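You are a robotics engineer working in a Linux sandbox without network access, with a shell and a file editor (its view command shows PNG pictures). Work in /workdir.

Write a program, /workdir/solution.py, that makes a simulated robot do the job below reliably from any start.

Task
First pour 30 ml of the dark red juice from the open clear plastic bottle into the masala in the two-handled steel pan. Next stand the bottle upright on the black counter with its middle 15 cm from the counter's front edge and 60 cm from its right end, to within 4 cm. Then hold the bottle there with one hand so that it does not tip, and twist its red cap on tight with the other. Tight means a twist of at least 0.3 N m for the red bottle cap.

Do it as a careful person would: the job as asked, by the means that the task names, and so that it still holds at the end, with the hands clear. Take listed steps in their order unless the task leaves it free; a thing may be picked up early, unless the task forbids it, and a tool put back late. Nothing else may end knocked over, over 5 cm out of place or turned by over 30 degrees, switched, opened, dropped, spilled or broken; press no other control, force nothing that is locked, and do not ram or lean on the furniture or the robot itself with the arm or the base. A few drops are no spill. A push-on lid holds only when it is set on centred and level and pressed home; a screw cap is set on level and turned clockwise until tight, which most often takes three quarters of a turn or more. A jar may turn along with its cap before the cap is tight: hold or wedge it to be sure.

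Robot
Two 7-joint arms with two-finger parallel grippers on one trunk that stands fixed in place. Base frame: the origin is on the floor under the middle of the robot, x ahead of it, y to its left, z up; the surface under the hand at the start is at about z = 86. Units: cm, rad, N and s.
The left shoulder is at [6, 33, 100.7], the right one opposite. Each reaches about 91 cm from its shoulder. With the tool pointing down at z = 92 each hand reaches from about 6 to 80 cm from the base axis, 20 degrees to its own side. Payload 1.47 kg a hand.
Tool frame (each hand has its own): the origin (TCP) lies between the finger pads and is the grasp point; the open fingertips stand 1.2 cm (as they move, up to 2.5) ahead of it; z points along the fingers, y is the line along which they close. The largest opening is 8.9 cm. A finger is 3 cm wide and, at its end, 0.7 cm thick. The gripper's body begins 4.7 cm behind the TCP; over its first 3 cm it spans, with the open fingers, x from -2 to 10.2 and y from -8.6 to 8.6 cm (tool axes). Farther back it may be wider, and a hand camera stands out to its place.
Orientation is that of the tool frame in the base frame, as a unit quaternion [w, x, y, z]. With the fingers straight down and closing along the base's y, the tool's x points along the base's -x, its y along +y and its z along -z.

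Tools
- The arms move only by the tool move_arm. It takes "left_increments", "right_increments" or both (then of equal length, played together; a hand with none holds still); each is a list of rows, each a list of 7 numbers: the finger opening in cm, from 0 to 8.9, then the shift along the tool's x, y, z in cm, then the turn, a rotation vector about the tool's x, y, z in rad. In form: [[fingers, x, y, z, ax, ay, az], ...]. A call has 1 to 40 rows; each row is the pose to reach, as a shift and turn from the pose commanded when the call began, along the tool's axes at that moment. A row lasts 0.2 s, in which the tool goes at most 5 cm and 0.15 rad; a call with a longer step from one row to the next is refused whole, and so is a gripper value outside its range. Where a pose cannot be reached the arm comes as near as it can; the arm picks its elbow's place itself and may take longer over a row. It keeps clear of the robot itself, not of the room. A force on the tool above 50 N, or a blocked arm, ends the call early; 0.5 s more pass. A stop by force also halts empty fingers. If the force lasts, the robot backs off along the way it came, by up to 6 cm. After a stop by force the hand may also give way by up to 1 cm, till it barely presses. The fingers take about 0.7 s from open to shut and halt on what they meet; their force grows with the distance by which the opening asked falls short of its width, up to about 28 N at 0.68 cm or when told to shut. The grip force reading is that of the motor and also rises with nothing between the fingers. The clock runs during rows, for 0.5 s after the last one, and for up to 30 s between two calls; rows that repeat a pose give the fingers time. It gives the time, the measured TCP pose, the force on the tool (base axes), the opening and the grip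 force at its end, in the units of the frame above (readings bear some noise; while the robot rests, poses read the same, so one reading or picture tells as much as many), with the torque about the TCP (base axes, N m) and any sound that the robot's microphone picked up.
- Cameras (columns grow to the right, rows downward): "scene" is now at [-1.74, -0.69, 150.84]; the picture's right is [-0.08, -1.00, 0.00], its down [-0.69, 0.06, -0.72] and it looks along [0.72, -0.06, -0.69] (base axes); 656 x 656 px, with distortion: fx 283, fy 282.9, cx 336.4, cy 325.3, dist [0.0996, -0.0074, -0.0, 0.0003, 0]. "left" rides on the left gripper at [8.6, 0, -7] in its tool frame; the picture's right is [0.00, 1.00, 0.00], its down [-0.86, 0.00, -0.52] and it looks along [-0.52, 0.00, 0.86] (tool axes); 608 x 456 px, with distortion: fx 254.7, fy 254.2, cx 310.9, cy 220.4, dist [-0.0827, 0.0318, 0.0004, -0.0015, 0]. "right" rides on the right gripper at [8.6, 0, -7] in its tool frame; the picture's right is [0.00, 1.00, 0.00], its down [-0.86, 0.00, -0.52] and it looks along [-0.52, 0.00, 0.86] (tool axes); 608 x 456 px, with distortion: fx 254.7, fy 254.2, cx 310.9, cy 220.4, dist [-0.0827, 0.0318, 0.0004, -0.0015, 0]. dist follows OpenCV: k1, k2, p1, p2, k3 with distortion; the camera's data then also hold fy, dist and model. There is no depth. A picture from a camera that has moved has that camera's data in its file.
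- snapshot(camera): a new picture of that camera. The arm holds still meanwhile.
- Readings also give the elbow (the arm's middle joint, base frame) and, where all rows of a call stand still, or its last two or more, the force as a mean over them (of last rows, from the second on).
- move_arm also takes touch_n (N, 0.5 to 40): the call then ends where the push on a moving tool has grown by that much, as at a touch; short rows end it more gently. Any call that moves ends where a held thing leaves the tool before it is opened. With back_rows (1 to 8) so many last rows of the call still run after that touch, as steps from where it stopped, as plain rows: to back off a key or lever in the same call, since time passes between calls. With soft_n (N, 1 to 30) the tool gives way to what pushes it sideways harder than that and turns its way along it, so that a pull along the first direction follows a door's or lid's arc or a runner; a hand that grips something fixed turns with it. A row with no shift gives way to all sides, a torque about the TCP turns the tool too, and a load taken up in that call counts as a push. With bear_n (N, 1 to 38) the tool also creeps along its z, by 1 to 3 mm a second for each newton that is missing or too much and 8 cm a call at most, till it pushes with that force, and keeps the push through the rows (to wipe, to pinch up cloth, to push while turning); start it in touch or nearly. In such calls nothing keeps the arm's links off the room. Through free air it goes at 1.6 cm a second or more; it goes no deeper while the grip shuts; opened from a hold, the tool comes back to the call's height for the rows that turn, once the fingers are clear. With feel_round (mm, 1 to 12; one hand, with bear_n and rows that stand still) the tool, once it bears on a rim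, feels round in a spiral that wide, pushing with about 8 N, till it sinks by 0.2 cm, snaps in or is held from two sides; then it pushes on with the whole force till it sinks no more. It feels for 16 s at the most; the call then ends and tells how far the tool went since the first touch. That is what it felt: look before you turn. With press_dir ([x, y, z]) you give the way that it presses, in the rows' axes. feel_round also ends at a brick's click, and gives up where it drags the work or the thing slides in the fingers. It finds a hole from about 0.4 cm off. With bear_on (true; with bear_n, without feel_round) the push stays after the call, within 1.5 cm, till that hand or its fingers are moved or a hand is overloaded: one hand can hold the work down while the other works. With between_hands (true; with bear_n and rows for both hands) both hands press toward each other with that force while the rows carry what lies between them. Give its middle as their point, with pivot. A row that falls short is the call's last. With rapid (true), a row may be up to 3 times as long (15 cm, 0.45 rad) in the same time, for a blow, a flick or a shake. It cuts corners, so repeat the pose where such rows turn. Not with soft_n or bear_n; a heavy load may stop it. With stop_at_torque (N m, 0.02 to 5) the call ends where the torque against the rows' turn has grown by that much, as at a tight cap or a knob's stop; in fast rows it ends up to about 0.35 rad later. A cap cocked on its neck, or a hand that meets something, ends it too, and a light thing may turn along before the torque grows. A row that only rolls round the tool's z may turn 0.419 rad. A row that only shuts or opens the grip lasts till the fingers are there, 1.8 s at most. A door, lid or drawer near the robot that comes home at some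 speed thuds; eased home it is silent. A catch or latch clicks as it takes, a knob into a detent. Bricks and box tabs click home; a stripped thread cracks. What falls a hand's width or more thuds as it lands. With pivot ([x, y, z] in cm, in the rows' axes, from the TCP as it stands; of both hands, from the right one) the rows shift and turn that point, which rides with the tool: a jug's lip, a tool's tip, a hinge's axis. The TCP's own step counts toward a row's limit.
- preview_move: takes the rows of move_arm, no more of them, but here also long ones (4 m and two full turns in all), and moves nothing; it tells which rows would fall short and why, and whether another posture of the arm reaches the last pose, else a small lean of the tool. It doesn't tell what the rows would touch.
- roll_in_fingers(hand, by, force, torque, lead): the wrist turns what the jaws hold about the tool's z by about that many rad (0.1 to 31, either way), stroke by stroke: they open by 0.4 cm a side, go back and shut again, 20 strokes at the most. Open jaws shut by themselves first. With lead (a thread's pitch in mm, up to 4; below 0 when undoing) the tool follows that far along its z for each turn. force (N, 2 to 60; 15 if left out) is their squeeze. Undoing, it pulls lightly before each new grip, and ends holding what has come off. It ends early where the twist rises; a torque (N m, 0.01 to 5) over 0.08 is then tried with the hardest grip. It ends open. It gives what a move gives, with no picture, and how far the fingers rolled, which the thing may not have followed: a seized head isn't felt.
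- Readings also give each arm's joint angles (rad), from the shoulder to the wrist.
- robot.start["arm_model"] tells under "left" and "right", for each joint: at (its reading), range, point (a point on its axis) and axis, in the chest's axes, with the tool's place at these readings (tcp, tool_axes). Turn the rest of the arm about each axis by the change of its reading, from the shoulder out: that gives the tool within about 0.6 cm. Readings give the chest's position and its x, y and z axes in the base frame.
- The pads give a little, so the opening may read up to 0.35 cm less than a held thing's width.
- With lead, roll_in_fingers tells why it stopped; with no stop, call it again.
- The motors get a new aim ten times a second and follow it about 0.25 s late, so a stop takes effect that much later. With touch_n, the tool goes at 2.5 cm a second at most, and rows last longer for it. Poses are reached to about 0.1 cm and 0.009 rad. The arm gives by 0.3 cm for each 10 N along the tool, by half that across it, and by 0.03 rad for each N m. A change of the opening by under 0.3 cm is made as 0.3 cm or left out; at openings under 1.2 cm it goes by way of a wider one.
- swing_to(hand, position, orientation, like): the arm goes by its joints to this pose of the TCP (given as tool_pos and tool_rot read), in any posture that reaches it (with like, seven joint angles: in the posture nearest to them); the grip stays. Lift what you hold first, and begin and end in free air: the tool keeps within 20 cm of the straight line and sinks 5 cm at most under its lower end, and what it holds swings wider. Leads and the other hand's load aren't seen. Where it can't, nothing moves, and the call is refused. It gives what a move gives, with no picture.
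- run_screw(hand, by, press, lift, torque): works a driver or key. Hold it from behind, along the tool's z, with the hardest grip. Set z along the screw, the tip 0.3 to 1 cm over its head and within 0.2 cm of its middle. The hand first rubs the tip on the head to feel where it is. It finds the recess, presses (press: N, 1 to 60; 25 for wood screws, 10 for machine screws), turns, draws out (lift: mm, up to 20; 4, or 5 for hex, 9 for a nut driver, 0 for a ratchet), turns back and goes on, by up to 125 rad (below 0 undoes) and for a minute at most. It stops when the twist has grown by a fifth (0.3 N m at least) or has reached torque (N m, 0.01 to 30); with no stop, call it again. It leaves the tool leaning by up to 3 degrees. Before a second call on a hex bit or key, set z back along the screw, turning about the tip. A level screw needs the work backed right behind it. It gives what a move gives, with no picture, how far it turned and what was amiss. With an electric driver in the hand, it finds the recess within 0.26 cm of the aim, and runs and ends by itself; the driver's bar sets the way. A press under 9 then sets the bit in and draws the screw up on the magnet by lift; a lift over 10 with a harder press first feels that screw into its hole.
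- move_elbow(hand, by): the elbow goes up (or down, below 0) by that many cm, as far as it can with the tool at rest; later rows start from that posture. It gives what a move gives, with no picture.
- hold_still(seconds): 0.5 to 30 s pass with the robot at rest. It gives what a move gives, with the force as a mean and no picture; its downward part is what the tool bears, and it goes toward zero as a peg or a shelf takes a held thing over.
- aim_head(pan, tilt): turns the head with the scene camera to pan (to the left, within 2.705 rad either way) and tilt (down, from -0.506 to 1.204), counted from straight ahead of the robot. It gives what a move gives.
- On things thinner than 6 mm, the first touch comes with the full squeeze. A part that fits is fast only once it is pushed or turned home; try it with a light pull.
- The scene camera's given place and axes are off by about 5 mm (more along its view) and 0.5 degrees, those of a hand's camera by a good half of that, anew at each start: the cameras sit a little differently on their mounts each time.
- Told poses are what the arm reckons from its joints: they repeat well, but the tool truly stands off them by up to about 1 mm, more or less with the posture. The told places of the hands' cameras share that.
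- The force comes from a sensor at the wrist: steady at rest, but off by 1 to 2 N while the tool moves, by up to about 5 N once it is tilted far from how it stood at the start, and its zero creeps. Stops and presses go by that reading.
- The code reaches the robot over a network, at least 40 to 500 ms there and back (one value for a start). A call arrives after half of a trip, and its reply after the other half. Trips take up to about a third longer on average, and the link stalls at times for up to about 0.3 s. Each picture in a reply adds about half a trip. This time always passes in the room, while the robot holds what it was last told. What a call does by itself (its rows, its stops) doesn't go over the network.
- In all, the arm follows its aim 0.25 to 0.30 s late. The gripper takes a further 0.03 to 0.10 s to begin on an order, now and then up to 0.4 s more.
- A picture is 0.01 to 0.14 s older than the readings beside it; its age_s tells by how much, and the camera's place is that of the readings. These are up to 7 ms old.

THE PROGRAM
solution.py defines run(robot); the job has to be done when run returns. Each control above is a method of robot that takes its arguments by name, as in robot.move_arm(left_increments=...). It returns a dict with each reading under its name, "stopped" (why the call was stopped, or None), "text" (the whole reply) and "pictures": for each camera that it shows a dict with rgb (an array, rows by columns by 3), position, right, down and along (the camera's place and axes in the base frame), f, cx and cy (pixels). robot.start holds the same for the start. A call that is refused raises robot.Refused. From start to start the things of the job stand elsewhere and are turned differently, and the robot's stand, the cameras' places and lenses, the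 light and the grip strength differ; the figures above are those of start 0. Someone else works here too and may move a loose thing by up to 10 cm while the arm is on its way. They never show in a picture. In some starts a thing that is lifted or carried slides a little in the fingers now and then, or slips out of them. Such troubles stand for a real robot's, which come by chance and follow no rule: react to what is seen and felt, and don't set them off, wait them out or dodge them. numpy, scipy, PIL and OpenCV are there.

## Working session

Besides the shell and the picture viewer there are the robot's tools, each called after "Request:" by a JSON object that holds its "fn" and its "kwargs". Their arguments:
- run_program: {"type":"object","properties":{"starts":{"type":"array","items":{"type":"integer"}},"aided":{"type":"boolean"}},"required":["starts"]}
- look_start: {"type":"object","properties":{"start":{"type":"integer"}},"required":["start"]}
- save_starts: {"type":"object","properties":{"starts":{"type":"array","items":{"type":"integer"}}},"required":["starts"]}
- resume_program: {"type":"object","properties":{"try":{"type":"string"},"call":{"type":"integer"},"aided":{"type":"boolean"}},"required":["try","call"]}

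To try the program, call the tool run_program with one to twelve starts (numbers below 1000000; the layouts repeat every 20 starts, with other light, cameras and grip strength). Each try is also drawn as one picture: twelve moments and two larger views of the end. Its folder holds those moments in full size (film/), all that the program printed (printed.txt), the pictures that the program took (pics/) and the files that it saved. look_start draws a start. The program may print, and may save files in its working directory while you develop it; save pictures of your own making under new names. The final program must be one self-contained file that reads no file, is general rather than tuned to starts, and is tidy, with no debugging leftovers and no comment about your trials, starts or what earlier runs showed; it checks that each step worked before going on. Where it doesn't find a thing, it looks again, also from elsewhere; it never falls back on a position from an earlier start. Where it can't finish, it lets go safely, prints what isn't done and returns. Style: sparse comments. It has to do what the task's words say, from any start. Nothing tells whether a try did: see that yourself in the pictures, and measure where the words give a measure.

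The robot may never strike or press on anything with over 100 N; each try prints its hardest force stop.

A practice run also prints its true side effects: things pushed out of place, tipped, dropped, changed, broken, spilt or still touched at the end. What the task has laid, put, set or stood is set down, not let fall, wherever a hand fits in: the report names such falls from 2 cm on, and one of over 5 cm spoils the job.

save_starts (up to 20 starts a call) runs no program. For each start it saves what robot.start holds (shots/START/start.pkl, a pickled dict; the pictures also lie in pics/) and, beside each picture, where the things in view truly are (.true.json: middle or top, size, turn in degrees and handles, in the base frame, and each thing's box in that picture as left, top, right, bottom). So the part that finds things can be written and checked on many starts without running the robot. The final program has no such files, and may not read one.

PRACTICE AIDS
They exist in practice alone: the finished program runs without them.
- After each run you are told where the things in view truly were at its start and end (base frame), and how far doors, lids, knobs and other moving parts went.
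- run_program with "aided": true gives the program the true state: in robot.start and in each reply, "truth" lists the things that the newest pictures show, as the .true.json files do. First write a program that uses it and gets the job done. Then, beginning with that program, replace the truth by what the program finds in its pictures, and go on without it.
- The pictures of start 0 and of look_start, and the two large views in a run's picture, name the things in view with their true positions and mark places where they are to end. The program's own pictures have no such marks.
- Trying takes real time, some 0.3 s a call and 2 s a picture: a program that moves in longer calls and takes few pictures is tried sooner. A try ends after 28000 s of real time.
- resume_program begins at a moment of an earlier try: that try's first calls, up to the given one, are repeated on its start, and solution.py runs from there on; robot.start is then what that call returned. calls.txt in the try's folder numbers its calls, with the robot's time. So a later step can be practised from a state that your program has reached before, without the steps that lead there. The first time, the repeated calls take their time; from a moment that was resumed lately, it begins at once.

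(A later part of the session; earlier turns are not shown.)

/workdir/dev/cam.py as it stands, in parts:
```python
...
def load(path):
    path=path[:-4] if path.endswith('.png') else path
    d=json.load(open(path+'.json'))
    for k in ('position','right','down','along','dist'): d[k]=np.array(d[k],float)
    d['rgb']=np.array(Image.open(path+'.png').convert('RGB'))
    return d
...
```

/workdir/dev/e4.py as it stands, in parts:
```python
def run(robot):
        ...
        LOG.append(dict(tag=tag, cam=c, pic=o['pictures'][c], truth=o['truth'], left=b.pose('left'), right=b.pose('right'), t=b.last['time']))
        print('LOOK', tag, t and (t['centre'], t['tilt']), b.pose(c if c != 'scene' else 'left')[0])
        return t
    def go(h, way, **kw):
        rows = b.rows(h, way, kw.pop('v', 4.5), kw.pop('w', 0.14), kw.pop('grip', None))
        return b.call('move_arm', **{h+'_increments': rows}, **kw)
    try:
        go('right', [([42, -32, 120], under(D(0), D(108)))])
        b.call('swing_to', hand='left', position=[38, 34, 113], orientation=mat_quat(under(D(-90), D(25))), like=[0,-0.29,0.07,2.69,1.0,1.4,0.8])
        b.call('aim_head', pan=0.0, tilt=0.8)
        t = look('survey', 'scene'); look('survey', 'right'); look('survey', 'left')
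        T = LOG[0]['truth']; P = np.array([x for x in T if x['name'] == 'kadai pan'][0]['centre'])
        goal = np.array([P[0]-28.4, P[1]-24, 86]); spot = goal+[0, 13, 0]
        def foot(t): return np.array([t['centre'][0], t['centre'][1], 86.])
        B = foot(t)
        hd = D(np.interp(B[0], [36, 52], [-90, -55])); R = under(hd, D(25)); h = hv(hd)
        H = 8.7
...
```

Request:
{"fn": "run_program", "kwargs": {"starts": [1,4,6,9,13,16], "aided": true}}

```text
start 1: the program ran to its end; ended at 130 s after 93 calls; force stops 0; side effects: kokum bottle is still touched; kokum bottle/cap is still touched; picture: runs/006_start1/film.png
truly, at the start (base frame, cm): clear bottle middle [44.1, 11.9, 94.1], turned -38.0 degrees; kadai pan middle [72.4, 26.0, 90.8], turned -90.0 degrees; granite counter top [43.0, 25.0, 86.0], turned -90.0 degrees; red bottle cap middle [43.0, -12.0, 86.9], turned -90.0 degrees; cumin cup middle [61.3, 5.1, 88.5], turned -90.0 degrees; mustard cup middle [65.2, 9.9, 88.5], turned -90.0 degrees; garam masala cup middle [63.5, -0.8, 88.5], turned -90.0 degrees
truly, at the end (base frame, cm): clear bottle middle [44.1, 1.6, 94.1], turned -34.0 degrees; kadai pan middle [72.4, 26.0, 90.8], turned -90.0 degrees; red bottle cap middle [40.8, 0.5, 105.3], turned -6.0 degrees; garam masala cup middle [63.5, -0.8, 88.5], turned -90.0 degrees; mustard cup middle [65.2, 9.9, 88.5], turned -90.0 degrees; round spice box middle [67.4, 4.1, 89.0], turned -90.0 degrees; black pepper cup middle [69.6, -1.7, 88.4], turned -90.0 degrees; coriander cup middle [71.3, 8.9, 88.5], turned -90.0 degrees; spice box lid middle [62.6, -20.1, 87.4], turned -90.0 degrees
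, 128.89]
W lift 45.4 -1.44 6.25 12.4
LOOK inhand ([44.0, 14.8, 97.6], 0) [43.9  15.18 98.33]
STOPPED move_arm stopped in row 11 (left hand): the force on the tool changed by as much as was asked; the commanded pose now lies on the row's line, as far along as the tool got
touch [43.89 15.32 94.89]
left fingers 8.88 0.1 [0.7, 0.3, 0.0]
LOOK level ([44.0, 15.0, 94.1], 0) [43.93 15.31 94.72]
W open 52.0 -0.15 8.88 0.1
left fingers 6.25 12.6 [0.4, 1.5, 2.4]
W lift 56.3 -0.96 6.25 12.5
LOOK stream ([66.2, 19.5, 105.6], 98) [ 55.95 -15.99 121.95]
POUR 97.85 88.0 97.66 63.0 64.4 2 70.6 [-0.035, 0.152, -0.003, 1.861, 1.389, 0.749, 1.382] [15.6, 33.41, 128.91]
W lift 74.8 -1.16 6.25 12.3
LOOK inhand ([44.1, 14.7, 97.6], 0) [43.93 15.14 98.21]
STOPPED move_arm stopped in row 11 (left hand): the force on the tool changed by as much as was asked; the commanded pose now lies on the row's line, as far along as the tool got
touch [43.93 15.24 94.77]
left fingers 8.88 0.1 [0.6, 0.0, 0.0]
LOOK level ([44.1, 14.9, 94.1], 0) [43.83 15.24 94.66]
W open 81.4 -0.06 8.88 0.0
left fingers 6.25 12.2 [0.7, 1.1, 2.5]
W lift 85.4 -1.2 6.25 11.4
POUR 98.39 87.59 98.69 92.0 93.4 2 99.5 [-0.024, 0.147, -0.01, 1.868, 1.4, 0.738, 1.375] [15.51, 33.31, 128.91]
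W lift 103.9 -1.25 6.25 11.5
LOOK inhand ([44.0, 1.8, 97.6], 0) [43.86  2.35 98.18]
STOPPED move_arm stopped in row 11 (left hand): the force on the tool changed by as much as was asked; the commanded pose now lies on the row's line, as far along as the tool got
touch [43.87  2.21 94.76]
left fingers 8.88 0.0 [0.6, 0.0, 0.2]
LOOK level ([44.1, 1.8, 94.1], 0) [43.85  2.32 94.64]
W open 110.5 -0.04 8.88 0.1
LOOK near ([44.1, 1.8, 94.1], 0) [41.29  9.8  94.74]
left fingers 6.25 12.6 [0.4, 0.8, 2.7]
LOOK held ([44.1, 1.7, 94.1], 0) [43.96  2.17 94.77]
LOOK cap_high ([43.0, -12.0, 86.9], 0) [ 42.97 -12.   111.97]
LOOK cap_low ([43.0, -12.0, 86.9], 0) [ 42.98 -11.92  96.03]
LOOK cap_at ([43.0, -12.0, 86.9], 0) [ 43.   -11.97  88.71]
right fingers 3.88 28.2 [-0.1, 0.0, 0.1]
LOOK cap_grip ([43.0, -12.0, 86.9], 0) [ 42.96 -11.94  88.74]
LOOK cap_lift ([43.1, -12.1, 108.1], 0) [ 43.01 -12.04 109.87]
LOOK neck1 ([44.1, 1.6, 94.2], 0) [ 44.2    1.67 109.13]
LOOK neck2 ([44.1, 1.6, 94.1], 0) [ 44.08   1.7  108.99]
LOOK neck3 ([44.1, 1.6, 94.2], 0) [ 40.3    0.4  106.98]
LOOK neck ([44.1, 1.6, 94.1], 0) [43.97  2.15 94.77]
[1.51, -0.232, -0.613, 2.011, -0.307, 1.114, -2.492] [0.236, -0.152, 0.243, 2.559, 1.913, 0.733, 0.784] [6.29, 31.61, 130.41]

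start 4: the program ran to its end; ended at 163 s after 93 calls; force stops 0; side effects: kokum bottle is still touched; kokum bottle/cap is still touched; picture: runs/006_start4/film.png
truly, at the start (base frame, cm): clear bottle middle [36.7, -7.2, 94.1], turned -88.0 degrees; kadai pan middle [77.4, 16.0, 90.8], turned -90.0 degrees; granite counter top [48.0, 15.0, 86.0], turned -90.0 degrees; red bottle cap middle [48.0, -22.0, 86.9], turned -90.0 degrees
truly, at the end (base frame, cm): clear bottle middle [49.4, -8.6, 94.1], turned -65.0 degrees; kadai pan middle [77.4, 16.0, 90.8], turned -90.0 degrees; red bottle cap middle [45.9, -9.9, 105.8], turned -7.0 degrees; cumin cup middle [66.3, -5.0, 88.5], turned -90.0 degrees; garam masala cup middle [68.5, -10.8, 88.5], turned -90.0 degrees; mustard cup middle [70.2, -0.1, 88.5], turned -90.0 degrees; chilli cup middle [72.4, -5.9, 88.5], turned -90.0 degrees; round spice box middle [72.4, -5.9, 89.0], turned -90.0 degrees; black pepper cup middle [74.6, -11.7, 88.4], turned -90.0 degrees; coriander cup middle [76.3, -1.1, 88.5], turned -90.0 degrees; spice box lid middle [67.6, -30.1, 87.4], turned -90.0 degrees; spice spoon middle [78.7, -8.1, 90.7], turned -110.0 degrees; turmeric cup middle [78.5, -6.9, 88.5], turned -90.0 degrees; tomato middle [89.3, -7.1, 89.0]; cucumber middle [66.6, -48.7, 87.7], turned -83.0 degrees
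lift 49.9 -0.4 6.04 24.6
LOOK inhand ([49.1, 4.9, 97.3], 0) [48.92  5.28 98.05]
STOPPED move_arm stopped in row 11 (left hand): the force on the tool changed by as much as was asked; the commanded pose now lies on the row's line, as far along as the tool got
touch [49.    5.32 94.9 ]
left fingers 8.84 0.1 [-0.7, -1.6, 0.2]
LOOK level ([49.2, 5.0, 94.1], 0) [48.87  5.21 94.69]
W open 58.5 0.42 8.84 0.1
left fingers 6.04 26.1 [-1.2, -0.9, 3.1]
W lift 63.7 -0.22 6.04 26.5
LOOK stream ([71.3, 9.6, 105.6], 99) [ 55.95 -15.92 121.99]
POUR 98.8 88.05 98.72 71.4 73.1 5 83.5 [0.038, 0.339, 0.157, 1.639, 1.328, 0.531, 1.518] [20.61, 31.61, 126.59]
W lift 88.2 -0.39 6.04 26.7
LOOK inhand ([49.1, 4.8, 97.4], 0) [48.88  5.25 98.07]
STOPPED move_arm stopped in row 11 (left hand): the force on the tool changed by as much as was asked; the commanded pose now lies on the row's line, as far along as the tool got
touch [48.98  5.21 94.81]
left fingers 8.88 0.1 [-0.8, -1.5, 0.0]
LOOK level ([49.2, 4.8, 94.1], 0) [48.88  5.33 94.71]
W open 96.9 0.25 8.88 0.0
left fingers 6.04 26.5 [-1.3, -0.9, 2.8]
W lift 102.6 -0.35 6.04 25.7
POUR 99.8 88.25 99.57 110.3 112.2 5 121.9 [0.044, 0.339, 0.152, 1.642, 1.33, 0.527, 1.511] [20.6, 31.59, 126.58]
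W lift 126.9 -0.59 6.01 25.3
LOOK inhand ([49.3, -8.4, 97.7], 1) [48.98 -7.82 98.37]
STOPPED move_arm stopped in row 11 (left hand): the force on the tool changed by as much as was asked; the commanded pose now lies on the row's line, as far along as the tool got
touch [48.9  -7.75 94.86]
left fingers 8.88 0.2 [-1.0, -1.2, 0.2]
LOOK level ([49.2, -8.4, 94.1], 0) [48.8  -7.74 94.65]
W open 135.9 0.09 8.88 0.1
LOOK near ([49.2, -8.4, 94.1], 0) [46.14 -0.2  94.76]
left fingers 6.04 23.8 [-2.0, -0.9, 2.8]
LOOK held ([49.4, -8.5, 94.2], 0) [49.13 -8.09 94.77]
LOOK cap_high ([48.0, -22.0, 86.9], 0) [ 48.02 -22.06 111.97]
LOOK cap_low ([48.0, -22.0, 86.9], 0) [ 47.95 -21.91  96.03]
LOOK cap_at ([48.0, -22.0, 86.9], 0) [ 47.96 -22.03  88.7 ]
right fingers 3.87 28.2 [0.1, 0.0, -0.1]
LOOK cap_grip ([48.0, -22.0, 86.9], 0) [ 47.97 -22.04  88.72]
LOOK cap_lift ([48.0, -22.0, 108.2], 0) [ 48.06 -21.98 110.02]
LOOK neck1 ([49.4, -8.6, 94.1], 0) [ 49.46  -8.58 109.  ]
LOOK neck2 ([49.4, -8.6, 94.1], 0) [ 49.31  -8.39 108.89]
LOOK neck3 ([49.4, -8.6, 94.1], 0) [ 45.6   -9.92 107.07]
LOOK neck ([49.4, -8.6, 94.1], 0) [49.15 -8.1  94.77]
[1.539, -0.428, -0.819, 2.086, -0.454, 1.143, -2.611] [0.276, 0.171, 0.394, 2.192, 2.028, 0.527, 0.733] [14.8, 28.4, 128.68]

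start 6: the program ran to its end; ended at 139 s after 93 calls; force stops 0; side effects: kokum bottle is still touched; kokum bottle/cap is still touched; picture: runs/006_start6/film.png
truly, at the start (base frame, cm): clear bottle middle [51.7, 12.1, 94.1], turned -97.0 degrees; kadai pan middle [72.4, 21.0, 90.8], turned -90.0 degrees; granite counter top [43.0, 20.0, 86.0], turned -90.0 degrees; red bottle cap middle [43.0, -17.0, 86.9], turned -90.0 degrees; cumin cup middle [61.3, 0.0, 88.5], turned -90.0 degrees; garam masala cup middle [63.5, -5.8, 88.5], turned -90.0 degrees; mustard cup middle [65.2, 4.9, 88.5], turned -90.0 degrees; spice box lid middle [62.6, -25.1, 87.4], turned -90.0 degrees; chilli cup middle [67.4, -0.9, 88.5], turned -90.0 degrees
truly, at the end (base frame, cm): clear bottle middle [44.3, -3.4, 94.2], turned -114.0 degrees; kadai pan middle [72.4, 21.0, 90.8], turned -90.0 degrees; red bottle cap middle [40.9, -4.7, 105.4], turned -6.0 degrees; cumin cup middle [61.3, 0.0, 88.5], turned -90.0 degrees; garam masala cup middle [63.5, -5.8, 88.5], turned -90.0 degrees; mustard cup middle [65.2, 4.9, 88.5], turned -90.0 degrees; chilli cup middle [67.4, -0.9, 88.5], turned -90.0 degrees; round spice box middle [67.4, -0.9, 89.0], turned -90.0 degrees; black pepper cup middle [69.6, -6.7, 88.4], turned -90.0 degrees; coriander cup middle [71.3, 3.9, 88.5], turned -90.0 degrees; spice box lid middle [62.6, -25.1, 87.4], turned -90.0 degrees; spice spoon middle [73.7, -3.1, 90.7], turned -110.0 degrees; turmeric cup middle [73.5, -1.9, 88.5], turned -90.0 degrees; tomato middle [84.3, -2.1, 89.0]; cucumber middle [61.6, -43.7, 87.7], turned -83.0 degrees
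W lift 46.6 -0.99 6.17 11.6
LOOK inhand ([44.0, 9.9, 97.4], 0) [43.84 10.26 98.06]
STOPPED move_arm stopped in row 11 (left hand): the force on the tool changed by as much as was asked; the commanded pose now lies on the row's line, as far along as the tool got
touch [43.91 10.32 94.84]
left fingers 8.88 0.0 [0.5, 0.9, 0.0]
LOOK level ([44.0, 10.0, 94.1], 0) [43.88 10.33 94.71]
W open 53.6 -0.09 8.88 0.1
left fingers 6.17 11.2 [0.0, 1.7, 2.5]
W lift 58.4 -1.26 6.17 10.6
LOOK stream ([66.3, 14.5, 105.5], 97) [ 56.04 -16.09 122.  ]
POUR 97.02 88.31 96.84 65.5 67.0 5 76.4 [-0.045, 0.152, 0.134, 1.866, 1.403, 0.62, 1.412] [15.59, 32.71, 128.89]
W lift 80.8 -0.94 6.17 10.4
LOOK inhand ([44.1, 9.7, 97.5], 0) [43.91 10.15 98.14]
STOPPED move_arm stopped in row 11 (left hand): the force on the tool changed by as much as was asked; the commanded pose now lies on the row's line, as far along as the tool got
touch [43.94 10.23 94.8 ]
left fingers 8.88 0.0 [0.5, 0.5, -0.2]
LOOK level ([44.1, 9.8, 94.1], 0) [43.89 10.3  94.7 ]
W open 87.6 -0.28 8.88 0.0
left fingers 6.17 10.6 [0.8, 0.6, 2.7]
W lift 92.2 -1.03 6.12 11.0
POUR 98.29 87.91 98.3 99.2 100.7 0.5 105.4 [-0.017, 0.154, 0.103, 1.864, 1.408, 0.628, 1.408] [15.69, 32.6, 128.91]
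W lift 109.9 -0.91 6.12 11.3
LOOK inhand ([44.3, -3.4, 97.6], 0) [43.98 -2.82 98.23]
STOPPED move_arm stopped in row 11 (left hand): the force on the tool changed by as much as was asked; the commanded pose now lies on the row's line, as far along as the tool got
touch [43.9  -2.75 94.77]
left fingers 8.88 0.0 [0.4, 0.5, 0.1]
LOOK level ([44.2, -3.4, 94.1], 0) [43.91 -2.79 94.69]
W open 116.8 -0.21 8.88 0.0
LOOK near ([44.2, -3.4, 94.1], 0) [41.09  4.79 94.67]
left fingers 6.12 10.6 [0.3, 0.6, 0.8]
LOOK held ([44.3, -3.4, 94.1], 0) [44.16 -3.09 94.78]
LOOK cap_high ([43.0, -17.0, 86.9], 0) [ 43.   -17.03 111.99]
LOOK cap_low ([43.0, -17.0, 86.9], 0) [ 43.02 -16.77  96.03]
LOOK cap_at ([43.0, -17.0, 86.9], 0) [ 42.96 -17.04  88.61]
right fingers 3.89 26.6 [-0.3, -0.5, 0.2]
LOOK cap_grip ([42.9, -17.0, 86.9], 0) [ 42.94 -17.03  88.63]
LOOK cap_lift ([43.0, -17.0, 108.3], 0) [ 43.06 -17.   110.  ]
LOOK neck1 ([44.3, -3.4, 94.2], 0) [ 44.25  -3.37 109.01]
LOOK neck2 ([44.3, -3.4, 94.1], 0) [ 44.3   -3.4  108.98]
LOOK neck3 ([44.3, -3.4, 94.2], 0) [ 40.55  -4.79 107.  ]
LOOK neck ([44.3, -3.4, 94.2], 0) [44.16 -3.1  94.78]
[1.398, -0.368, -0.565, 2.119, -0.354, 1.126, -2.529] [0.25, -0.056, 0.368, 2.45, 2.051, 0.63, 0.738] [8.71, 30.41, 130.19]

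start 9: the program ran to its end; ended at 143 s after 93 calls; force stops 0; side effects: kokum bottle is still touched; kokum bottle/cap is still touched; picture: runs/006_start9/film.png
truly, at the start (base frame, cm): clear bottle middle [54.3, 9.8, 94.1], turned -106.0 degrees; kadai pan middle [77.4, 21.0, 90.8], turned -90.0 degrees; granite counter top [48.0, 20.0, 86.0], turned -90.0 degrees; red bottle cap middle [48.0, -17.0, 86.9], turned -90.0 degrees
truly, at the end (base frame, cm): clear bottle middle [49.2, -3.6, 94.1], turned -116.0 degrees; kadai pan middle [77.4, 21.0, 90.8], turned -90.0 degrees; red bottle cap middle [45.9, -4.7, 105.2], turned -6.0 degrees; cumin cup middle [66.3, 0.0, 88.5], turned -90.0 degrees; garam masala cup middle [68.5, -5.8, 88.5], turned -90.0 degrees; mustard cup middle [70.2, 4.9, 88.5], turned -90.0 degrees; chilli cup middle [72.4, -0.9, 88.5], turned -90.0 degrees; round spice box middle [72.4, -0.9, 89.0], turned -90.0 degrees; black pepper cup middle [74.6, -6.8, 88.4], turned -90.0 degrees; coriander cup middle [76.3, 3.9, 88.5], turned -90.0 degrees; spice box lid middle [67.6, -25.1, 87.4], turned -90.0 degrees; spice spoon middle [78.7, -3.1, 90.7], turned -110.0 degrees; turmeric cup middle [78.5, -1.9, 88.5], turned -90.0 degrees; tomato middle [89.3, -2.1, 89.0]; cucumber middle [66.6, -43.7, 87.7], turned -83.0 degrees
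32.8, 127.0]
W lift 44.3 -0.37 5.97 25.8
LOOK inhand ([49.0, 9.9, 97.5], 0) [48.88 10.38 98.16]
STOPPED move_arm stopped in row 11 (left hand): the force on the tool changed by as much as was asked; the commanded pose now lies on the row's line, as far along as the tool got
touch [48.88 10.3  94.86]
left fingers 8.87 0.1 [1.0, 1.7, 0.3]
LOOK level ([49.1, 9.9, 94.1], 0) [49.01 10.28 94.73]
W open 51.9 0.4 8.87 0.0
left fingers 5.93 23.0 [1.3, 2.0, 5.1]
W lift 56.2 -0.47 5.93 23.0
LOOK stream ([71.2, 14.3, 105.7], 99) [ 56.   -15.95 122.05]
POUR 98.56 87.88 98.87 63.4 64.9 2 71.6 [-0.03, 0.311, 0.12, 1.67, 1.346, 0.614, 1.47] [19.91, 32.79, 126.98]
W lift 76.2 -0.21 5.93 23.2
LOOK inhand ([49.1, 9.8, 97.5], 0) [48.89 10.32 98.18]
STOPPED move_arm stopped in row 11 (left hand): the force on the tool changed by as much as was asked; the commanded pose now lies on the row's line, as far along as the tool got
touch [48.97 10.33 94.86]
left fingers 8.83 0.1 [1.0, 1.9, 0.4]
LOOK level ([49.2, 9.8, 94.1], 0) [48.81 10.28 94.65]
W open 83.8 0.43 8.83 0.1
left fingers 5.87 25.8 [1.0, 2.2, 2.7]
W lift 88.7 -0.36 5.87 25.6
POUR 99.09 88.13 99.27 95.9 97.4 5 106.8 [-0.021, 0.316, 0.105, 1.66, 1.333, 0.632, 1.475] [20.1, 32.7, 126.91]
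W lift 111.4 -0.26 5.87 25.4
LOOK inhand ([49.2, -3.6, 97.6], 0) [48.94 -2.89 98.19]
STOPPED move_arm stopped in row 11 (left hand): the force on the tool changed by as much as was asked; the commanded pose now lies on the row's line, as far along as the tool got
touch [48.95 -2.75 94.74]
left fingers 8.87 0.1 [1.2, 1.9, 0.3]
LOOK level ([49.2, -3.4, 94.1], 0) [48.95 -2.75 94.74]
W open 119.1 0.27 8.87 0.1
LOOK near ([49.2, -3.4, 94.1], 0) [46.08  4.87 94.69]
left fingers 5.83 26.4 [1.2, 2.4, 2.9]
LOOK held ([49.2, -3.5, 94.1], 0) [49.11 -3.12 94.76]
LOOK cap_high ([48.0, -17.0, 86.9], 0) [ 48.03 -17.   111.96]
LOOK cap_low ([48.0, -17.0, 86.9], 0) [ 47.96 -17.08  95.98]
LOOK cap_at ([48.0, -17.0, 86.9], 0) [ 48.   -16.96  88.79]
right fingers 3.88 28.0 [0.0, 0.1, -0.2]
LOOK cap_grip ([48.0, -17.0, 86.9], 0) [ 48.   -17.    88.75]
LOOK cap_lift ([48.0, -16.8, 108.1], 0) [ 47.99 -16.85 109.98]
LOOK neck1 ([49.2, -3.6, 94.2], 0) [ 49.29  -3.59 108.95]
LOOK neck2 ([49.2, -3.6, 94.1], 0) [ 49.19  -3.49 109.05]
LOOK neck3 ([49.2, -3.6, 94.1], 0) [ 45.39  -4.87 106.94]
LOOK neck ([49.2, -3.6, 94.1], 0) [49.1  -3.14 94.76]
[2.192, -0.723, -1.131, 1.963, -0.845, 1.37, -2.267] [0.215, 0.077, 0.342, 2.306, 1.939, 0.627, 0.775] [12.6, 29.72, 129.49]

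start 13: the program ran to its end; ended at 156 s after 93 calls; force stops 0; side effects: kokum bottle is still touched; kokum bottle/cap is still touched; picture: runs/006_start13/film.png
truly, at the start (base frame, cm): clear bottle middle [38.2, 14.9, 94.1], turned -177.0 degrees; kadai pan middle [72.4, 26.0, 90.8], turned -90.0 degrees; granite counter top [43.0, 25.0, 86.0], turned -90.0 degrees; red bottle cap middle [43.0, -12.0, 86.9], turned -90.0 degrees; cumin cup middle [61.3, 5.1, 88.5], turned -90.0 degrees; garam masala cup middle [63.5, -0.8, 88.5], turned -90.0 degrees; mustard cup middle [65.2, 9.9, 88.5], turned -90.0 degrees
truly, at the end (base frame, cm): clear bottle middle [44.1, 1.8, 94.1], turned -175.0 degrees; kadai pan middle [72.4, 26.0, 90.8], turned -90.0 degrees; red bottle cap middle [40.7, 0.7, 105.8], turned -7.0 degrees; garam masala cup middle [63.5, -0.8, 88.5], turned -90.0 degrees; mustard cup middle [65.2, 9.9, 88.5], turned -90.0 degrees; round spice box middle [67.4, 4.1, 89.0], turned -90.0 degrees; black pepper cup middle [69.6, -1.7, 88.4], turned -90.0 degrees; coriander cup middle [71.3, 8.9, 88.5], turned -90.0 degrees; spice box lid middle [62.6, -20.1, 87.4], turned -90.0 degrees; spice spoon middle [73.7, 1.9, 90.7], turned -110.0 degrees
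 lift 49.9 -0.8 6.16 13.0
LOOK inhand ([43.8, 15.2, 97.6], 1) [43.79 15.32 98.24]
STOPPED move_arm stopped in row 11 (left hand): the force on the tool changed by as much as was asked; the commanded pose now lies on the row's line, as far along as the tool got
touch [43.93 15.26 94.79]
left fingers 8.89 0.0 [-0.3, 0.0, 0.0]
LOOK level ([44.0, 15.0, 94.1], 0) [43.85 15.25 94.69]
W open 58.6 0.0 8.89 0.1
left fingers 6.16 13.2 [-1.0, 0.4, 3.2]
W lift 64.2 -0.91 6.12 12.7
LOOK stream ([66.1, 19.5, 105.4], 96) [ 56.04 -16.   122.06]
POUR 96.01 88.04 96.09 73.6 75.2 0.5 81.2 [-0.003, 0.143, -0.035, 1.874, 1.415, 0.74, 1.367] [15.4, 33.19, 128.91]
W lift 86.0 -0.74 6.08 11.5
LOOK inhand ([44.0, 15.0, 97.6], 0) [43.87 15.29 98.23]
STOPPED move_arm stopped in row 11 (left hand): the force on the tool changed by as much as was asked; the commanded pose now lies on the row's line, as far along as the tool got
touch [43.9  15.28 94.82]
left fingers 8.86 0.0 [-0.1, 0.0, 0.2]
LOOK level ([44.0, 15.0, 94.1], 0) [43.94 15.27 94.74]
W open 94.7 0.18 8.86 0.1
left fingers 6.12 11.7 [-1.1, 0.1, 3.2]
W lift 100.1 -0.79 6.12 11.2
POUR 96.78 87.82 96.97 107.7 109.4 0.5 114.6 [-0.005, 0.148, -0.033, 1.866, 1.401, 0.745, 1.375] [15.5, 33.2, 128.91]
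W lift 119.6 -0.64 6.12 11.3
LOOK inhand ([44.1, 1.9, 97.5], 0) [43.98  2.24 98.16]
STOPPED move_arm stopped in row 11 (left hand): the force on the tool changed by as much as was asked; the commanded pose now lies on the row's line, as far along as the tool got
touch [43.92  2.18 94.82]
left fingers 8.89 0.1 [-0.2, 0.2, -0.1]
LOOK level ([44.0, 1.9, 94.1], 0) [43.9   2.29 94.71]
W open 128.1 0.16 8.89 0.1
LOOK near ([44.0, 1.9, 94.1], 0) [41.09  9.82 94.64]
left fingers 6.12 11.9 [-0.4, 0.7, 3.0]
LOOK held ([44.1, 1.9, 94.2], 0) [43.94  2.24 94.84]
LOOK cap_high ([43.0, -12.0, 86.9], 0) [ 43.03 -12.05 111.97]
LOOK cap_low ([43.0, -12.0, 86.9], 0) [ 42.94 -12.02  96.  ]
LOOK cap_at ([43.0, -12.0, 86.9], 0) [ 42.98 -11.89  88.8 ]
right fingers 3.89 26.5 [-0.2, 0.2, 0.0]
LOOK cap_grip ([43.0, -12.0, 86.9], 0) [ 42.98 -11.92  88.8 ]
LOOK cap_lift ([43.0, -12.1, 108.6], 0) [ 42.91 -12.07 109.93]
LOOK neck1 ([44.1, 1.8, 94.1], 0) [ 44.23   1.96 109.05]
LOOK neck2 ([44.1, 1.8, 94.1], 0) [ 44.07   1.88 108.88]
LOOK neck3 ([44.1, 1.8, 94.1], 0) [ 40.34   0.56 107.05]
LOOK neck ([44.1, 1.8, 94.1], 0) [43.98  2.21 94.83]
[2.295, -0.621, -1.126, 1.958, -0.768, 1.349, -2.154] [0.253, -0.155, 0.225, 2.562, 1.923, 0.735, 0.773] [6.2, 31.69, 130.4]

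start 16: the program ran to its end; ended at 125 s after 93 calls; force stops 0; side effects: kokum bottle is still touched; kokum bottle/cap is still touched; picture: runs/006_start16/film.png
truly, at the start (base frame, cm): clear bottle middle [32.2, 9.0, 94.1], turned -174.0 degrees; kadai pan middle [72.4, 16.0, 90.8], turned -90.0 degrees; granite counter top [43.0, 15.0, 86.0], turned -90.0 degrees; red bottle cap middle [43.0, -22.0, 86.9], turned -90.0 degrees; cumin cup middle [61.3, -5.0, 88.5], turned -90.0 degrees; garam masala cup middle [63.5, -10.8, 88.5], turned -90.0 degrees
truly, at the end (base frame, cm): clear bottle middle [44.3, -8.5, 94.1], turned -145.0 degrees; kadai pan middle [72.4, 16.0, 90.8], turned -90.0 degrees; red bottle cap middle [40.9, -9.8, 105.5], turned -7.0 degrees; cumin cup middle [61.3, -5.0, 88.5], turned -90.0 degrees; garam masala cup middle [63.5, -10.8, 88.5], turned -90.0 degrees; mustard cup middle [65.2, -0.1, 88.5], turned -90.0 degrees; chilli cup middle [67.4, -5.9, 88.5], turned -90.0 degrees; round spice box middle [67.4, -5.9, 89.0], turned -90.0 degrees; black pepper cup middle [69.6, -11.7, 88.4], turned -90.0 degrees; coriander cup middle [71.3, -1.1, 88.5], turned -90.0 degrees; spice box lid middle [62.6, -30.1, 87.4], turned -90.0 degrees; spice spoon middle [73.7, -8.1, 90.7], turned -110.0 degrees; turmeric cup middle [73.5, -6.9, 88.5], turned -90.0 degrees; tomato middle [84.3, -7.1, 89.0]; cucumber middle [61.6, -48.7, 87.7], turned -83.0 degrees
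.71, 128.69]
W lift 39.2 -0.63 6.12 11.0
LOOK inhand ([43.9, 5.1, 96.9], 3) [43.92  5.2  98.21]
STOPPED move_arm stopped in row 9 (left hand): the force on the tool changed by as much as was asked; the commanded pose now lies on the row's line, as far along as the tool got
touch [43.93  5.24 95.58]
left fingers 8.88 0.1 [0.3, -0.1, 0.1]
LOOK level ([44.2, 4.7, 94.1], 0) [43.9   5.29 94.75]
W open 45.4 -0.15 8.88 0.1
left fingers 6.16 10.1 [-0.6, -0.2, 2.7]
W lift 49.9 -0.63 6.16 10.1
LOOK stream ([66.2, 9.3, 105.5], 97) [ 55.9  -15.94 121.97]
POUR 97.04 87.89 97.4 56.7 58.1 2 64.4 [0.07, 0.175, 0.134, 1.841, 1.424, 0.515, 1.442] [16.09, 31.6, 128.7]
W lift 68.5 -0.45 6.16 9.9
LOOK inhand ([44.1, 4.7, 97.4], 0) [43.88  5.39 98.06]
STOPPED move_arm stopped in row 11 (left hand): the force on the tool changed by as much as was asked; the commanded pose now lies on the row's line, as far along as the tool got
touch [44.    5.24 94.83]
left fingers 8.88 0.0 [-0.2, -0.3, 0.4]
LOOK level ([44.2, 4.6, 94.1], 0) [43.92  5.27 94.69]
W open 75.2 0.39 8.88 0.1
left fingers 6.16 9.8 [-0.1, 0.0, 3.2]
W lift 79.7 -0.49 6.16 9.6
POUR 97.94 87.7 98.15 86.5 87.9 2 94.2 [0.08, 0.175, 0.122, 1.843, 1.436, 0.515, 1.431] [16.09, 31.5, 128.71]
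W lift 98.6 -0.15 6.16 10.0
LOOK inhand ([44.1, -8.5, 97.5], 0) [43.88 -7.74 98.12]
STOPPED move_arm stopped in row 11 (left hand): the force on the tool changed by as much as was asked; the commanded pose now lies on the row's line, as far along as the tool got
touch [43.87 -7.76 94.77]
left fingers 8.88 0.1 [0.1, -0.3, 0.7]
LOOK level ([44.2, -8.5, 94.1], 0) [43.89 -7.64 94.65]
W open 105.2 0.06 8.88 0.1
LOOK near ([44.2, -8.5, 94.1], 0) [41.1  -0.19 94.65]
left fingers 6.16 10.5 [-0.8, 0.2, 3.2]
LOOK held ([44.3, -8.5, 94.1], 0) [44.17 -8.25 94.89]
LOOK cap_high ([43.0, -22.0, 86.9], 0) [ 42.97 -22.01 111.98]
LOOK cap_low ([43.0, -22.0, 86.9], 0) [ 42.96 -21.98  96.05]
LOOK cap_at ([43.0, -22.0, 86.9], 0) [ 42.98 -22.11  88.68]
right fingers 3.87 27.9 [0.0, -0.2, 0.6]
LOOK cap_grip ([42.9, -22.0, 86.9], 0) [ 42.97 -22.11  88.7 ]
LOOK cap_lift ([42.9, -21.9, 108.2], 0) [ 42.93 -21.96 109.95]
LOOK neck1 ([44.3, -8.5, 94.1], 0) [ 44.36  -8.45 109.09]
LOOK neck2 ([44.3, -8.5, 94.1], 0) [ 44.22  -8.48 108.96]
LOOK neck3 ([44.3, -8.5, 94.1], 0) [ 40.59  -9.94 107.02]
LOOK neck ([44.3, -8.5, 94.1], 0) [44.19 -8.26 94.88]
[1.37, -0.524, -0.592, 2.213, -0.438, 1.161, -2.543] [0.333, 0.054, 0.403, 2.32, 2.164, 0.522, 0.677] [11.39, 28.98, 129.7]
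```

```bash
cd /workdir/dev; cat > logs.py <<'E'
import pickle, glob, numpy as np
from PIL import Image
def L(run): return pickle.load(open(f'/workdir/runs/{run}/log.pkl','rb'))
def pics(log,tag,cam=None): return [e for e in log if e['tag']==tag and 'pic' in e and (cam is None or e['cam']==cam)]
def tr(e,name):
    for t in e['truth']:
        if t['name']==name: return t
def gam(a,g=0.6): return (255*(a/255.)**g).astype(np.uint8)
def sheet(ims,cols,path='/tmp/a.png'):
    h=max(i.shape[0] for i in ims); w=max(i.shape[1] for i in ims)
    W=np.zeros((h*((len(ims)+cols-1)//cols),w*cols,3),np.uint8)
    for k,i in enumerate(ims): W[(k//cols)*h:(k//cols)*h+i.shape[0],(k%cols)*w:(k%cols)*w+i.shape[1]]=i
    Image.fromarray(W).save(path)
R6=[f'006_start{i}' for i in (1,4,6,9,13,16)]
E
python3 - <<'E'
from logs import *
import cv2
ims=[]
for r in R6:
    l=L(r)
    for e in pics(l,'level'): ims.append(gam(e['pic']['rgb'][0:170,180:440][::-1,::-1]))
    print(r,[(round(e['th'],1),round(e['a1'],1),e['hold']) for e in l if e['tag']=='pour'],[e['fz'] for e in l if 'fz' in e])
sheet(ims,4)
l=L(R6[1])
sheet([cv2.resize(gam(pics(l,t,c)[0]['pic']['rgb'],0.8),None,fx=.75,fy=.75,interpolation=cv2.INTER_AREA) for t,c in [('survey','right'),('survey','left'),('hover','left'),('pre','left'),('monitor','right'),('stream','right')]],3,'/tmp/b.png')
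E
```

```text
006_start1 [(97.3, np.float64(97.5), 5), (97.8, np.float64(97.7), 2), (98.4, np.float64(98.7), 2)] [-0.25, -1.37, -1.44, -0.15, -0.96, -1.16, -0.06, -1.2, -1.25, -0.04]
006_start4 [(97.1, np.float64(97.1), 0.5), (98.8, np.float64(98.7), 5), (99.8, np.float64(99.6), 5)] [0.46, -0.51, -0.4, 0.42, -0.22, -0.39, 0.25, -0.35, -0.59, 0.09]
006_start6 [(96.0, np.float64(96.1), 5), (97.0, np.float64(96.8), 5), (98.3, np.float64(98.3), 0.5)] [-0.37, -1.04, -0.99, -0.09, -1.26, -0.94, -0.28, -1.03, -0.91, -0.21]
006_start9 [(97.0, np.float64(97.2), 0.5), (98.6, np.float64(98.9), 2), (99.1, np.float64(99.3), 5)] [0.32, -0.49, -0.37, 0.4, -0.47, -0.21, 0.43, -0.36, -0.26, 0.27]
006_start13 [(95.6, np.float64(95.7), 0.5), (96.0, np.float64(96.1), 0.5), (96.8, np.float64(97.0), 0.5)] [-0.09, -1.05, -0.8, 0.0, -0.91, -0.74, 0.18, -0.79, -0.64, 0.16]
006_start16 [(95.7, np.float64(95.8), 0.5), (97.0, np.float64(97.4), 2), (97.9, np.float64(98.1), 2)] [0.16, -0.72, -0.63, -0.15, -0.63, -0.45, 0.39, -0.49, -0.15, 0.06]
```

View /tmp/a.png

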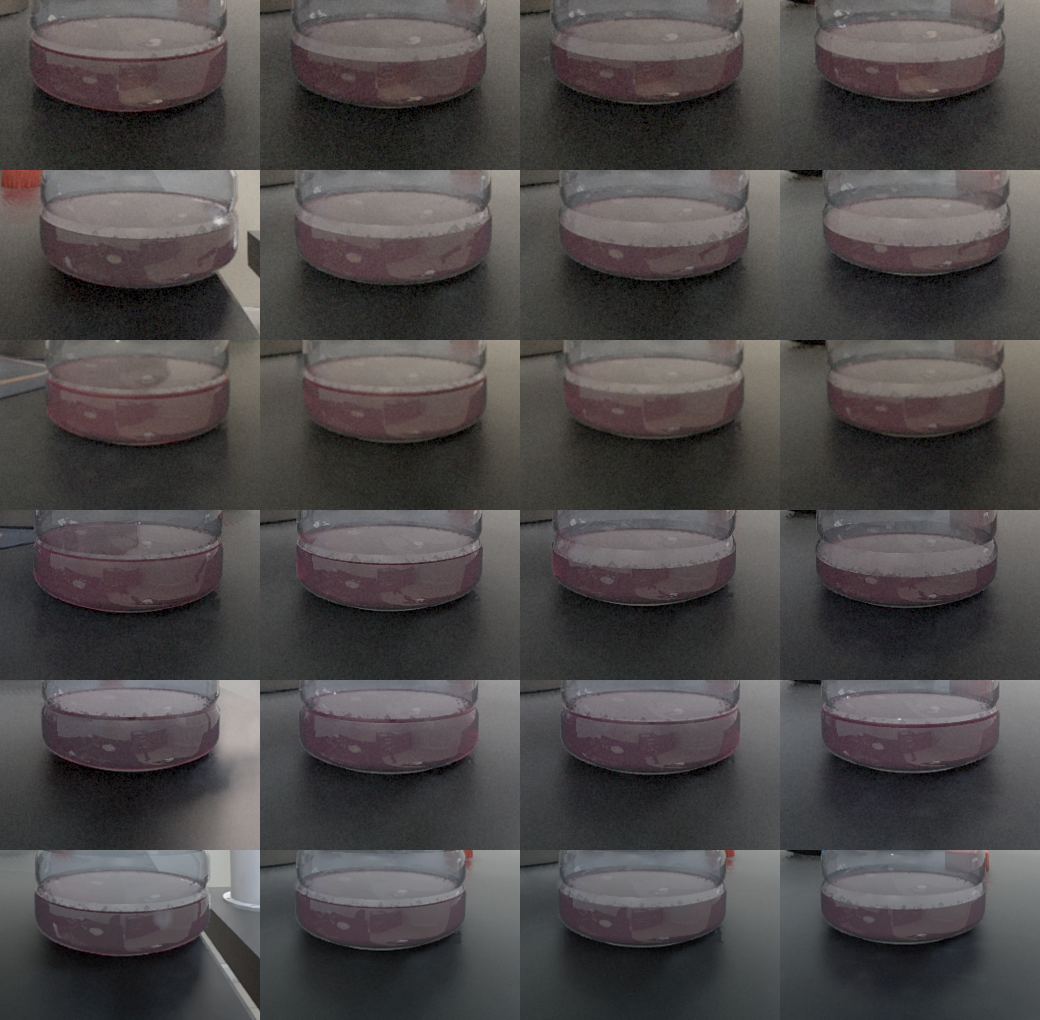

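View /tmp/b.png

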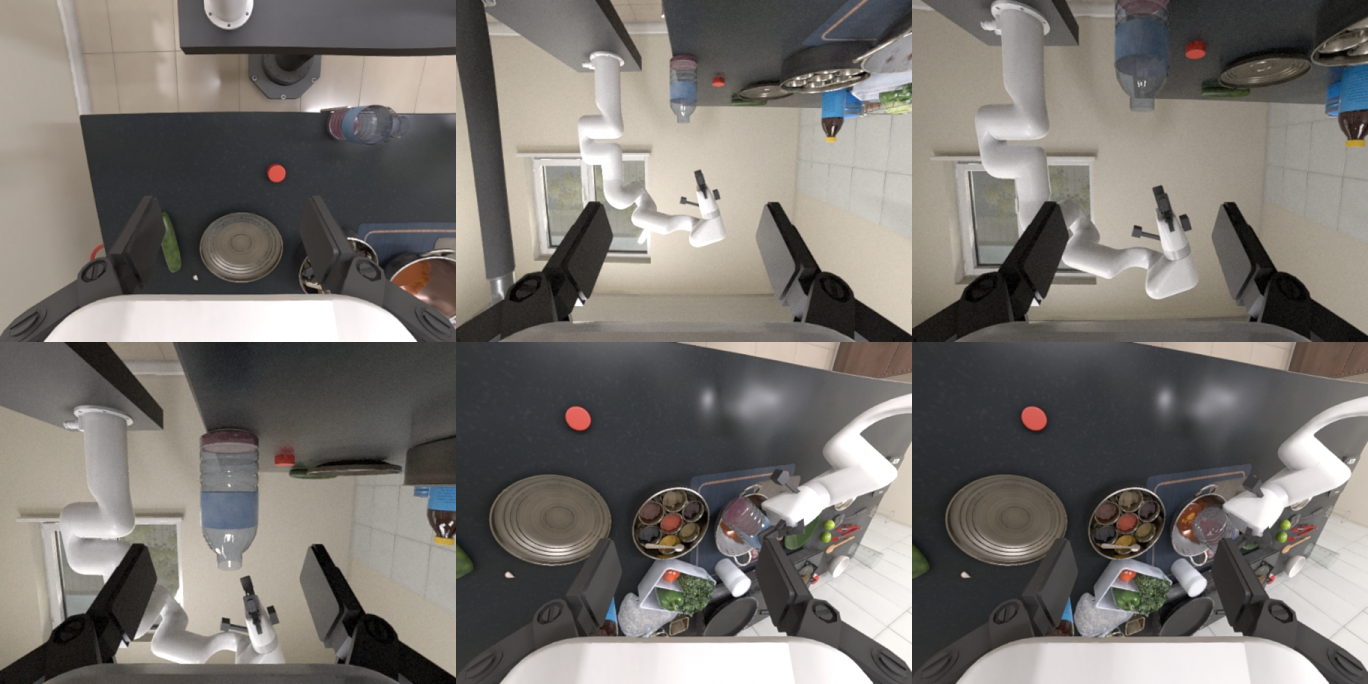

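```bash
cd /workdir/dev; python3 - <<'E'
from logs import *
import cv2
ims=[]
for r in [R6[0],R6[2],R6[3],R6[5]]:
    l=L(r)
    for e in [pics(l,'level')[i] for i in (0,3)]:
        a=e['pic']['rgb'][50:200,195:425][::-1,::-1].astype(np.float32)
        ims.append(cv2.resize(gam(a*1.3),None,fx=1.6,fy=1.6,interpolation=cv2.INTER_CUBIC))
        g=cv2.GaussianBlur(a,(0,0),0.8)
        f=(g[...,0]-g[...,1])
        f=np.clip(f*8+60,0,255).astype(np.uint8)
        ims.append(cv2.resize(np.dstack([f]*3),None,fx=1.6,fy=1.6,interpolation=cv2.INTER_CUBIC))
sheet(ims,4)
E
```

```text
(no output)
```

View /tmp/a.png

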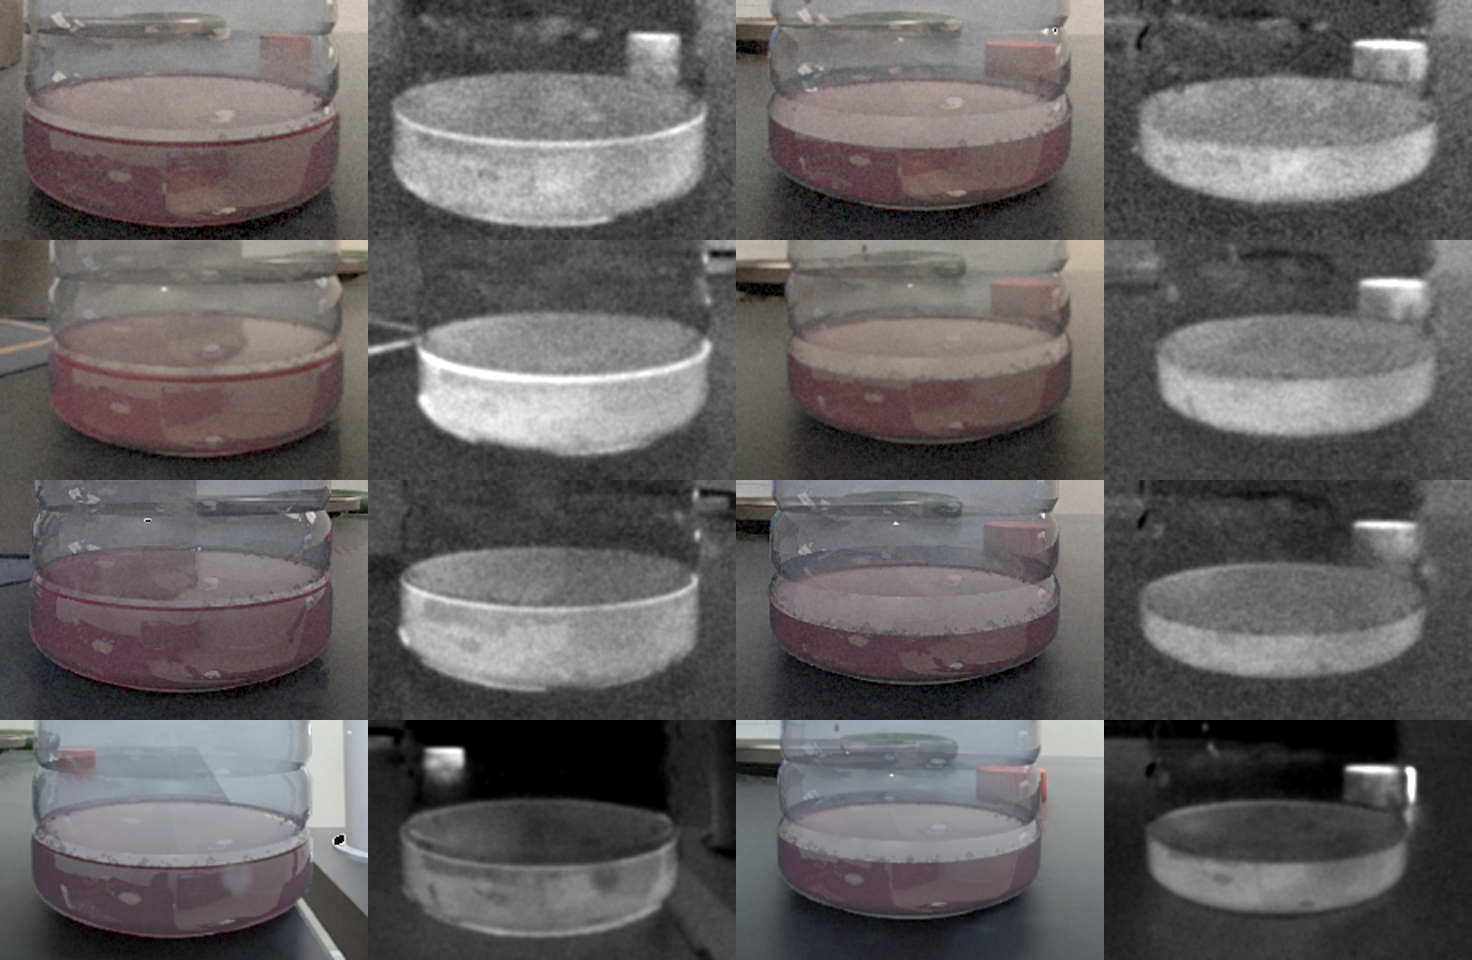

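```bash
cd /workdir/dev; cat > vis.py <<'E'
import numpy as np, cv2
from scipy.ndimage import map_coordinates, gaussian_filter1d
from scipy.optimize import least_squares
UP=np.array([0,0,1.])
def project(pic, points):
    d = np.asarray(points, float) - pic['position']
    z = np.maximum(d @ pic['along'], 0.5)
    x, y = d @ pic['right'] / z, d @ pic['down'] / z
    k1, k2, p1, p2, k3 = pic['dist']
    r2 = np.minimum(x * x + y * y, 4.0)
    g = 1 + r2 * (k1 + r2 * (k2 + r2 * k3))
    u = x * g + 2 * p1 * x * y + p2 * (r2 + 2 * x * x)
    v = y * g + p1 * (r2 + 2 * y * y) + 2 * p2 * x * y
    return np.stack([pic['f'] * u + pic['cx'], pic['fy'] * v + pic['cy']], -1)
def sample(image, uv, outside=np.nan):
    return map_coordinates(image, [uv[..., 1], uv[..., 0]], order=1, cval=outside)
def ring(centre, radius, angles):
    a = np.asarray(angles, float)
    return np.asarray(centre, float) + radius * np.stack([np.cos(a), np.sin(a), 0 * a], -1)
def rgb(pic, blur=0.8):
    return cv2.GaussianBlur(pic['rgb'].astype(np.float32), (0, 0), blur)
E
cat > lev1.py <<'E'
from logs import *; from vis import *
import matplotlib; matplotlib.use('Agg'); import matplotlib.pyplot as plt
fig,ax=plt.subplots(6,3,figsize=(15,11))
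for i,r in enumerate(R6):
    l=L(r)
    for e in pics(l,'level'):
        p=e['pic']; g=rgb(p,0.6); F=g[...,0]-g[...,1]
        B=np.array(tr(e,'clear bottle')['centre']); B[2]=86
        d=B-p['position']; az=np.arctan2(d[1],d[0]); u=np.array([-np.sin(az),np.cos(az),0])
        zs=np.arange(-0.6,3,0.01)
        for k,a0 in enumerate((0,np.pi)):
            P=ring(B,3.45,az+a0+np.linspace(-.5,.5,60))[None]+zs[:,None,None]*UP
            ax[i,k].plot(zs,np.median(sample(F,project(p,P)),1))
        xs=np.arange(-4.5,4.5,0.02)
        P=B+xs[:,None,None]*u+np.linspace(0.3,0.8,10)[None,:,None]*UP
        ax[i,2].plot(xs,np.mean(sample(F,project(p,P)),1))
plt.tight_layout(); plt.savefig('/tmp/a.png',dpi=90)
E
python3 lev1.py
```

```text
Traceback (most recent call last):
  File "/workdir/dev/lev1.py", line 2, in <module>
    import matplotlib; matplotlib.use('Agg'); import matplotlib.pyplot as plt
    ^^^^^^^^^^^^^^^^^
ModuleNotFoundError: No module named 'matplotlib'
```

```bash
cd /workdir/dev; cat >> logs.py <<'E'
import cv2
COL=[(255,80,80),(80,255,80),(90,140,255),(255,255,80),(255,80,255),(80,255,255),(255,255,255),(255,160,60)]
def plot(curves,w=480,h=170,step=0.5,pts=False):
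    im=np.zeros((h,w,3),np.uint8)
    X=np.concatenate([c[0] for c in curves]); Y=np.concatenate([c[1] for c in curves])
    x0,x1,y0,y1=np.nanmin(X),np.nanmax(X),np.nanmin(Y),np.nanmax(Y)
    for t in np.arange(np.ceil(x0/step)*step,x1,step):
        u=int((t-x0)/(x1-x0)*(w-1)); cv2.line(im,(u,0),(u,h),(50,50,50)); cv2.putText(im,f'{t:g}',(u,h-3),0,0.35,(200,200,200))
    cv2.putText(im,f'{y0:.1f}..{y1:.1f}',(2,10),0,0.35,(200,200,200))
    for k,(x,y) in enumerate(curves):
        P=np.stack([(np.array(x)-x0)/(x1-x0)*(w-1),(h-12)-(np.nan_to_num(np.array(y),nan=y0)-y0)/(y1-y0)*(h-16)],-1)
        if pts:
            for q in P: cv2.circle(im,tuple(q.astype(int)),3,COL[k%8],-1)
        else: cv2.polylines(im,[(P*16).astype(np.int32)],False,COL[k%8],1,cv2.LINE_AA,4)
    return im
E
cat > lev1.py <<'E'
from logs import *; from vis import *
ims=[]
for i,r in enumerate(R6):
    l=L(r); C=[[],[],[]]
    for e in pics(l,'level'):
        p=e['pic']; g=rgb(p,0.6); F=g[...,0]-g[...,1]
        B=np.array(tr(e,'clear bottle')['centre']); B[2]=86
        d=B-p['position']; az=np.arctan2(d[1],d[0]); u=np.array([-np.sin(az),np.cos(az),0])
        zs=np.arange(-0.6,3,0.01)
        for k,a0 in enumerate((0,np.pi)):
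            P=ring(B,3.45,az+a0+np.linspace(-.5,.5,60))[None]+zs[:,None,None]*UP
            C[k].append((zs,np.mean(sample(F,project(p,P)),1)))
        xs=np.arange(-4.5,4.5,0.02)
        P=B+xs[:,None,None]*u+np.linspace(0.3,0.8,10)[None,:,None]*UP
        C[2].append((xs,np.mean(sample(F,project(p,P)),1)))
    ims+=[plot(c) for c in C]
sheet(ims,3)
E
python3 lev1.py
```

```text
(no output)
```

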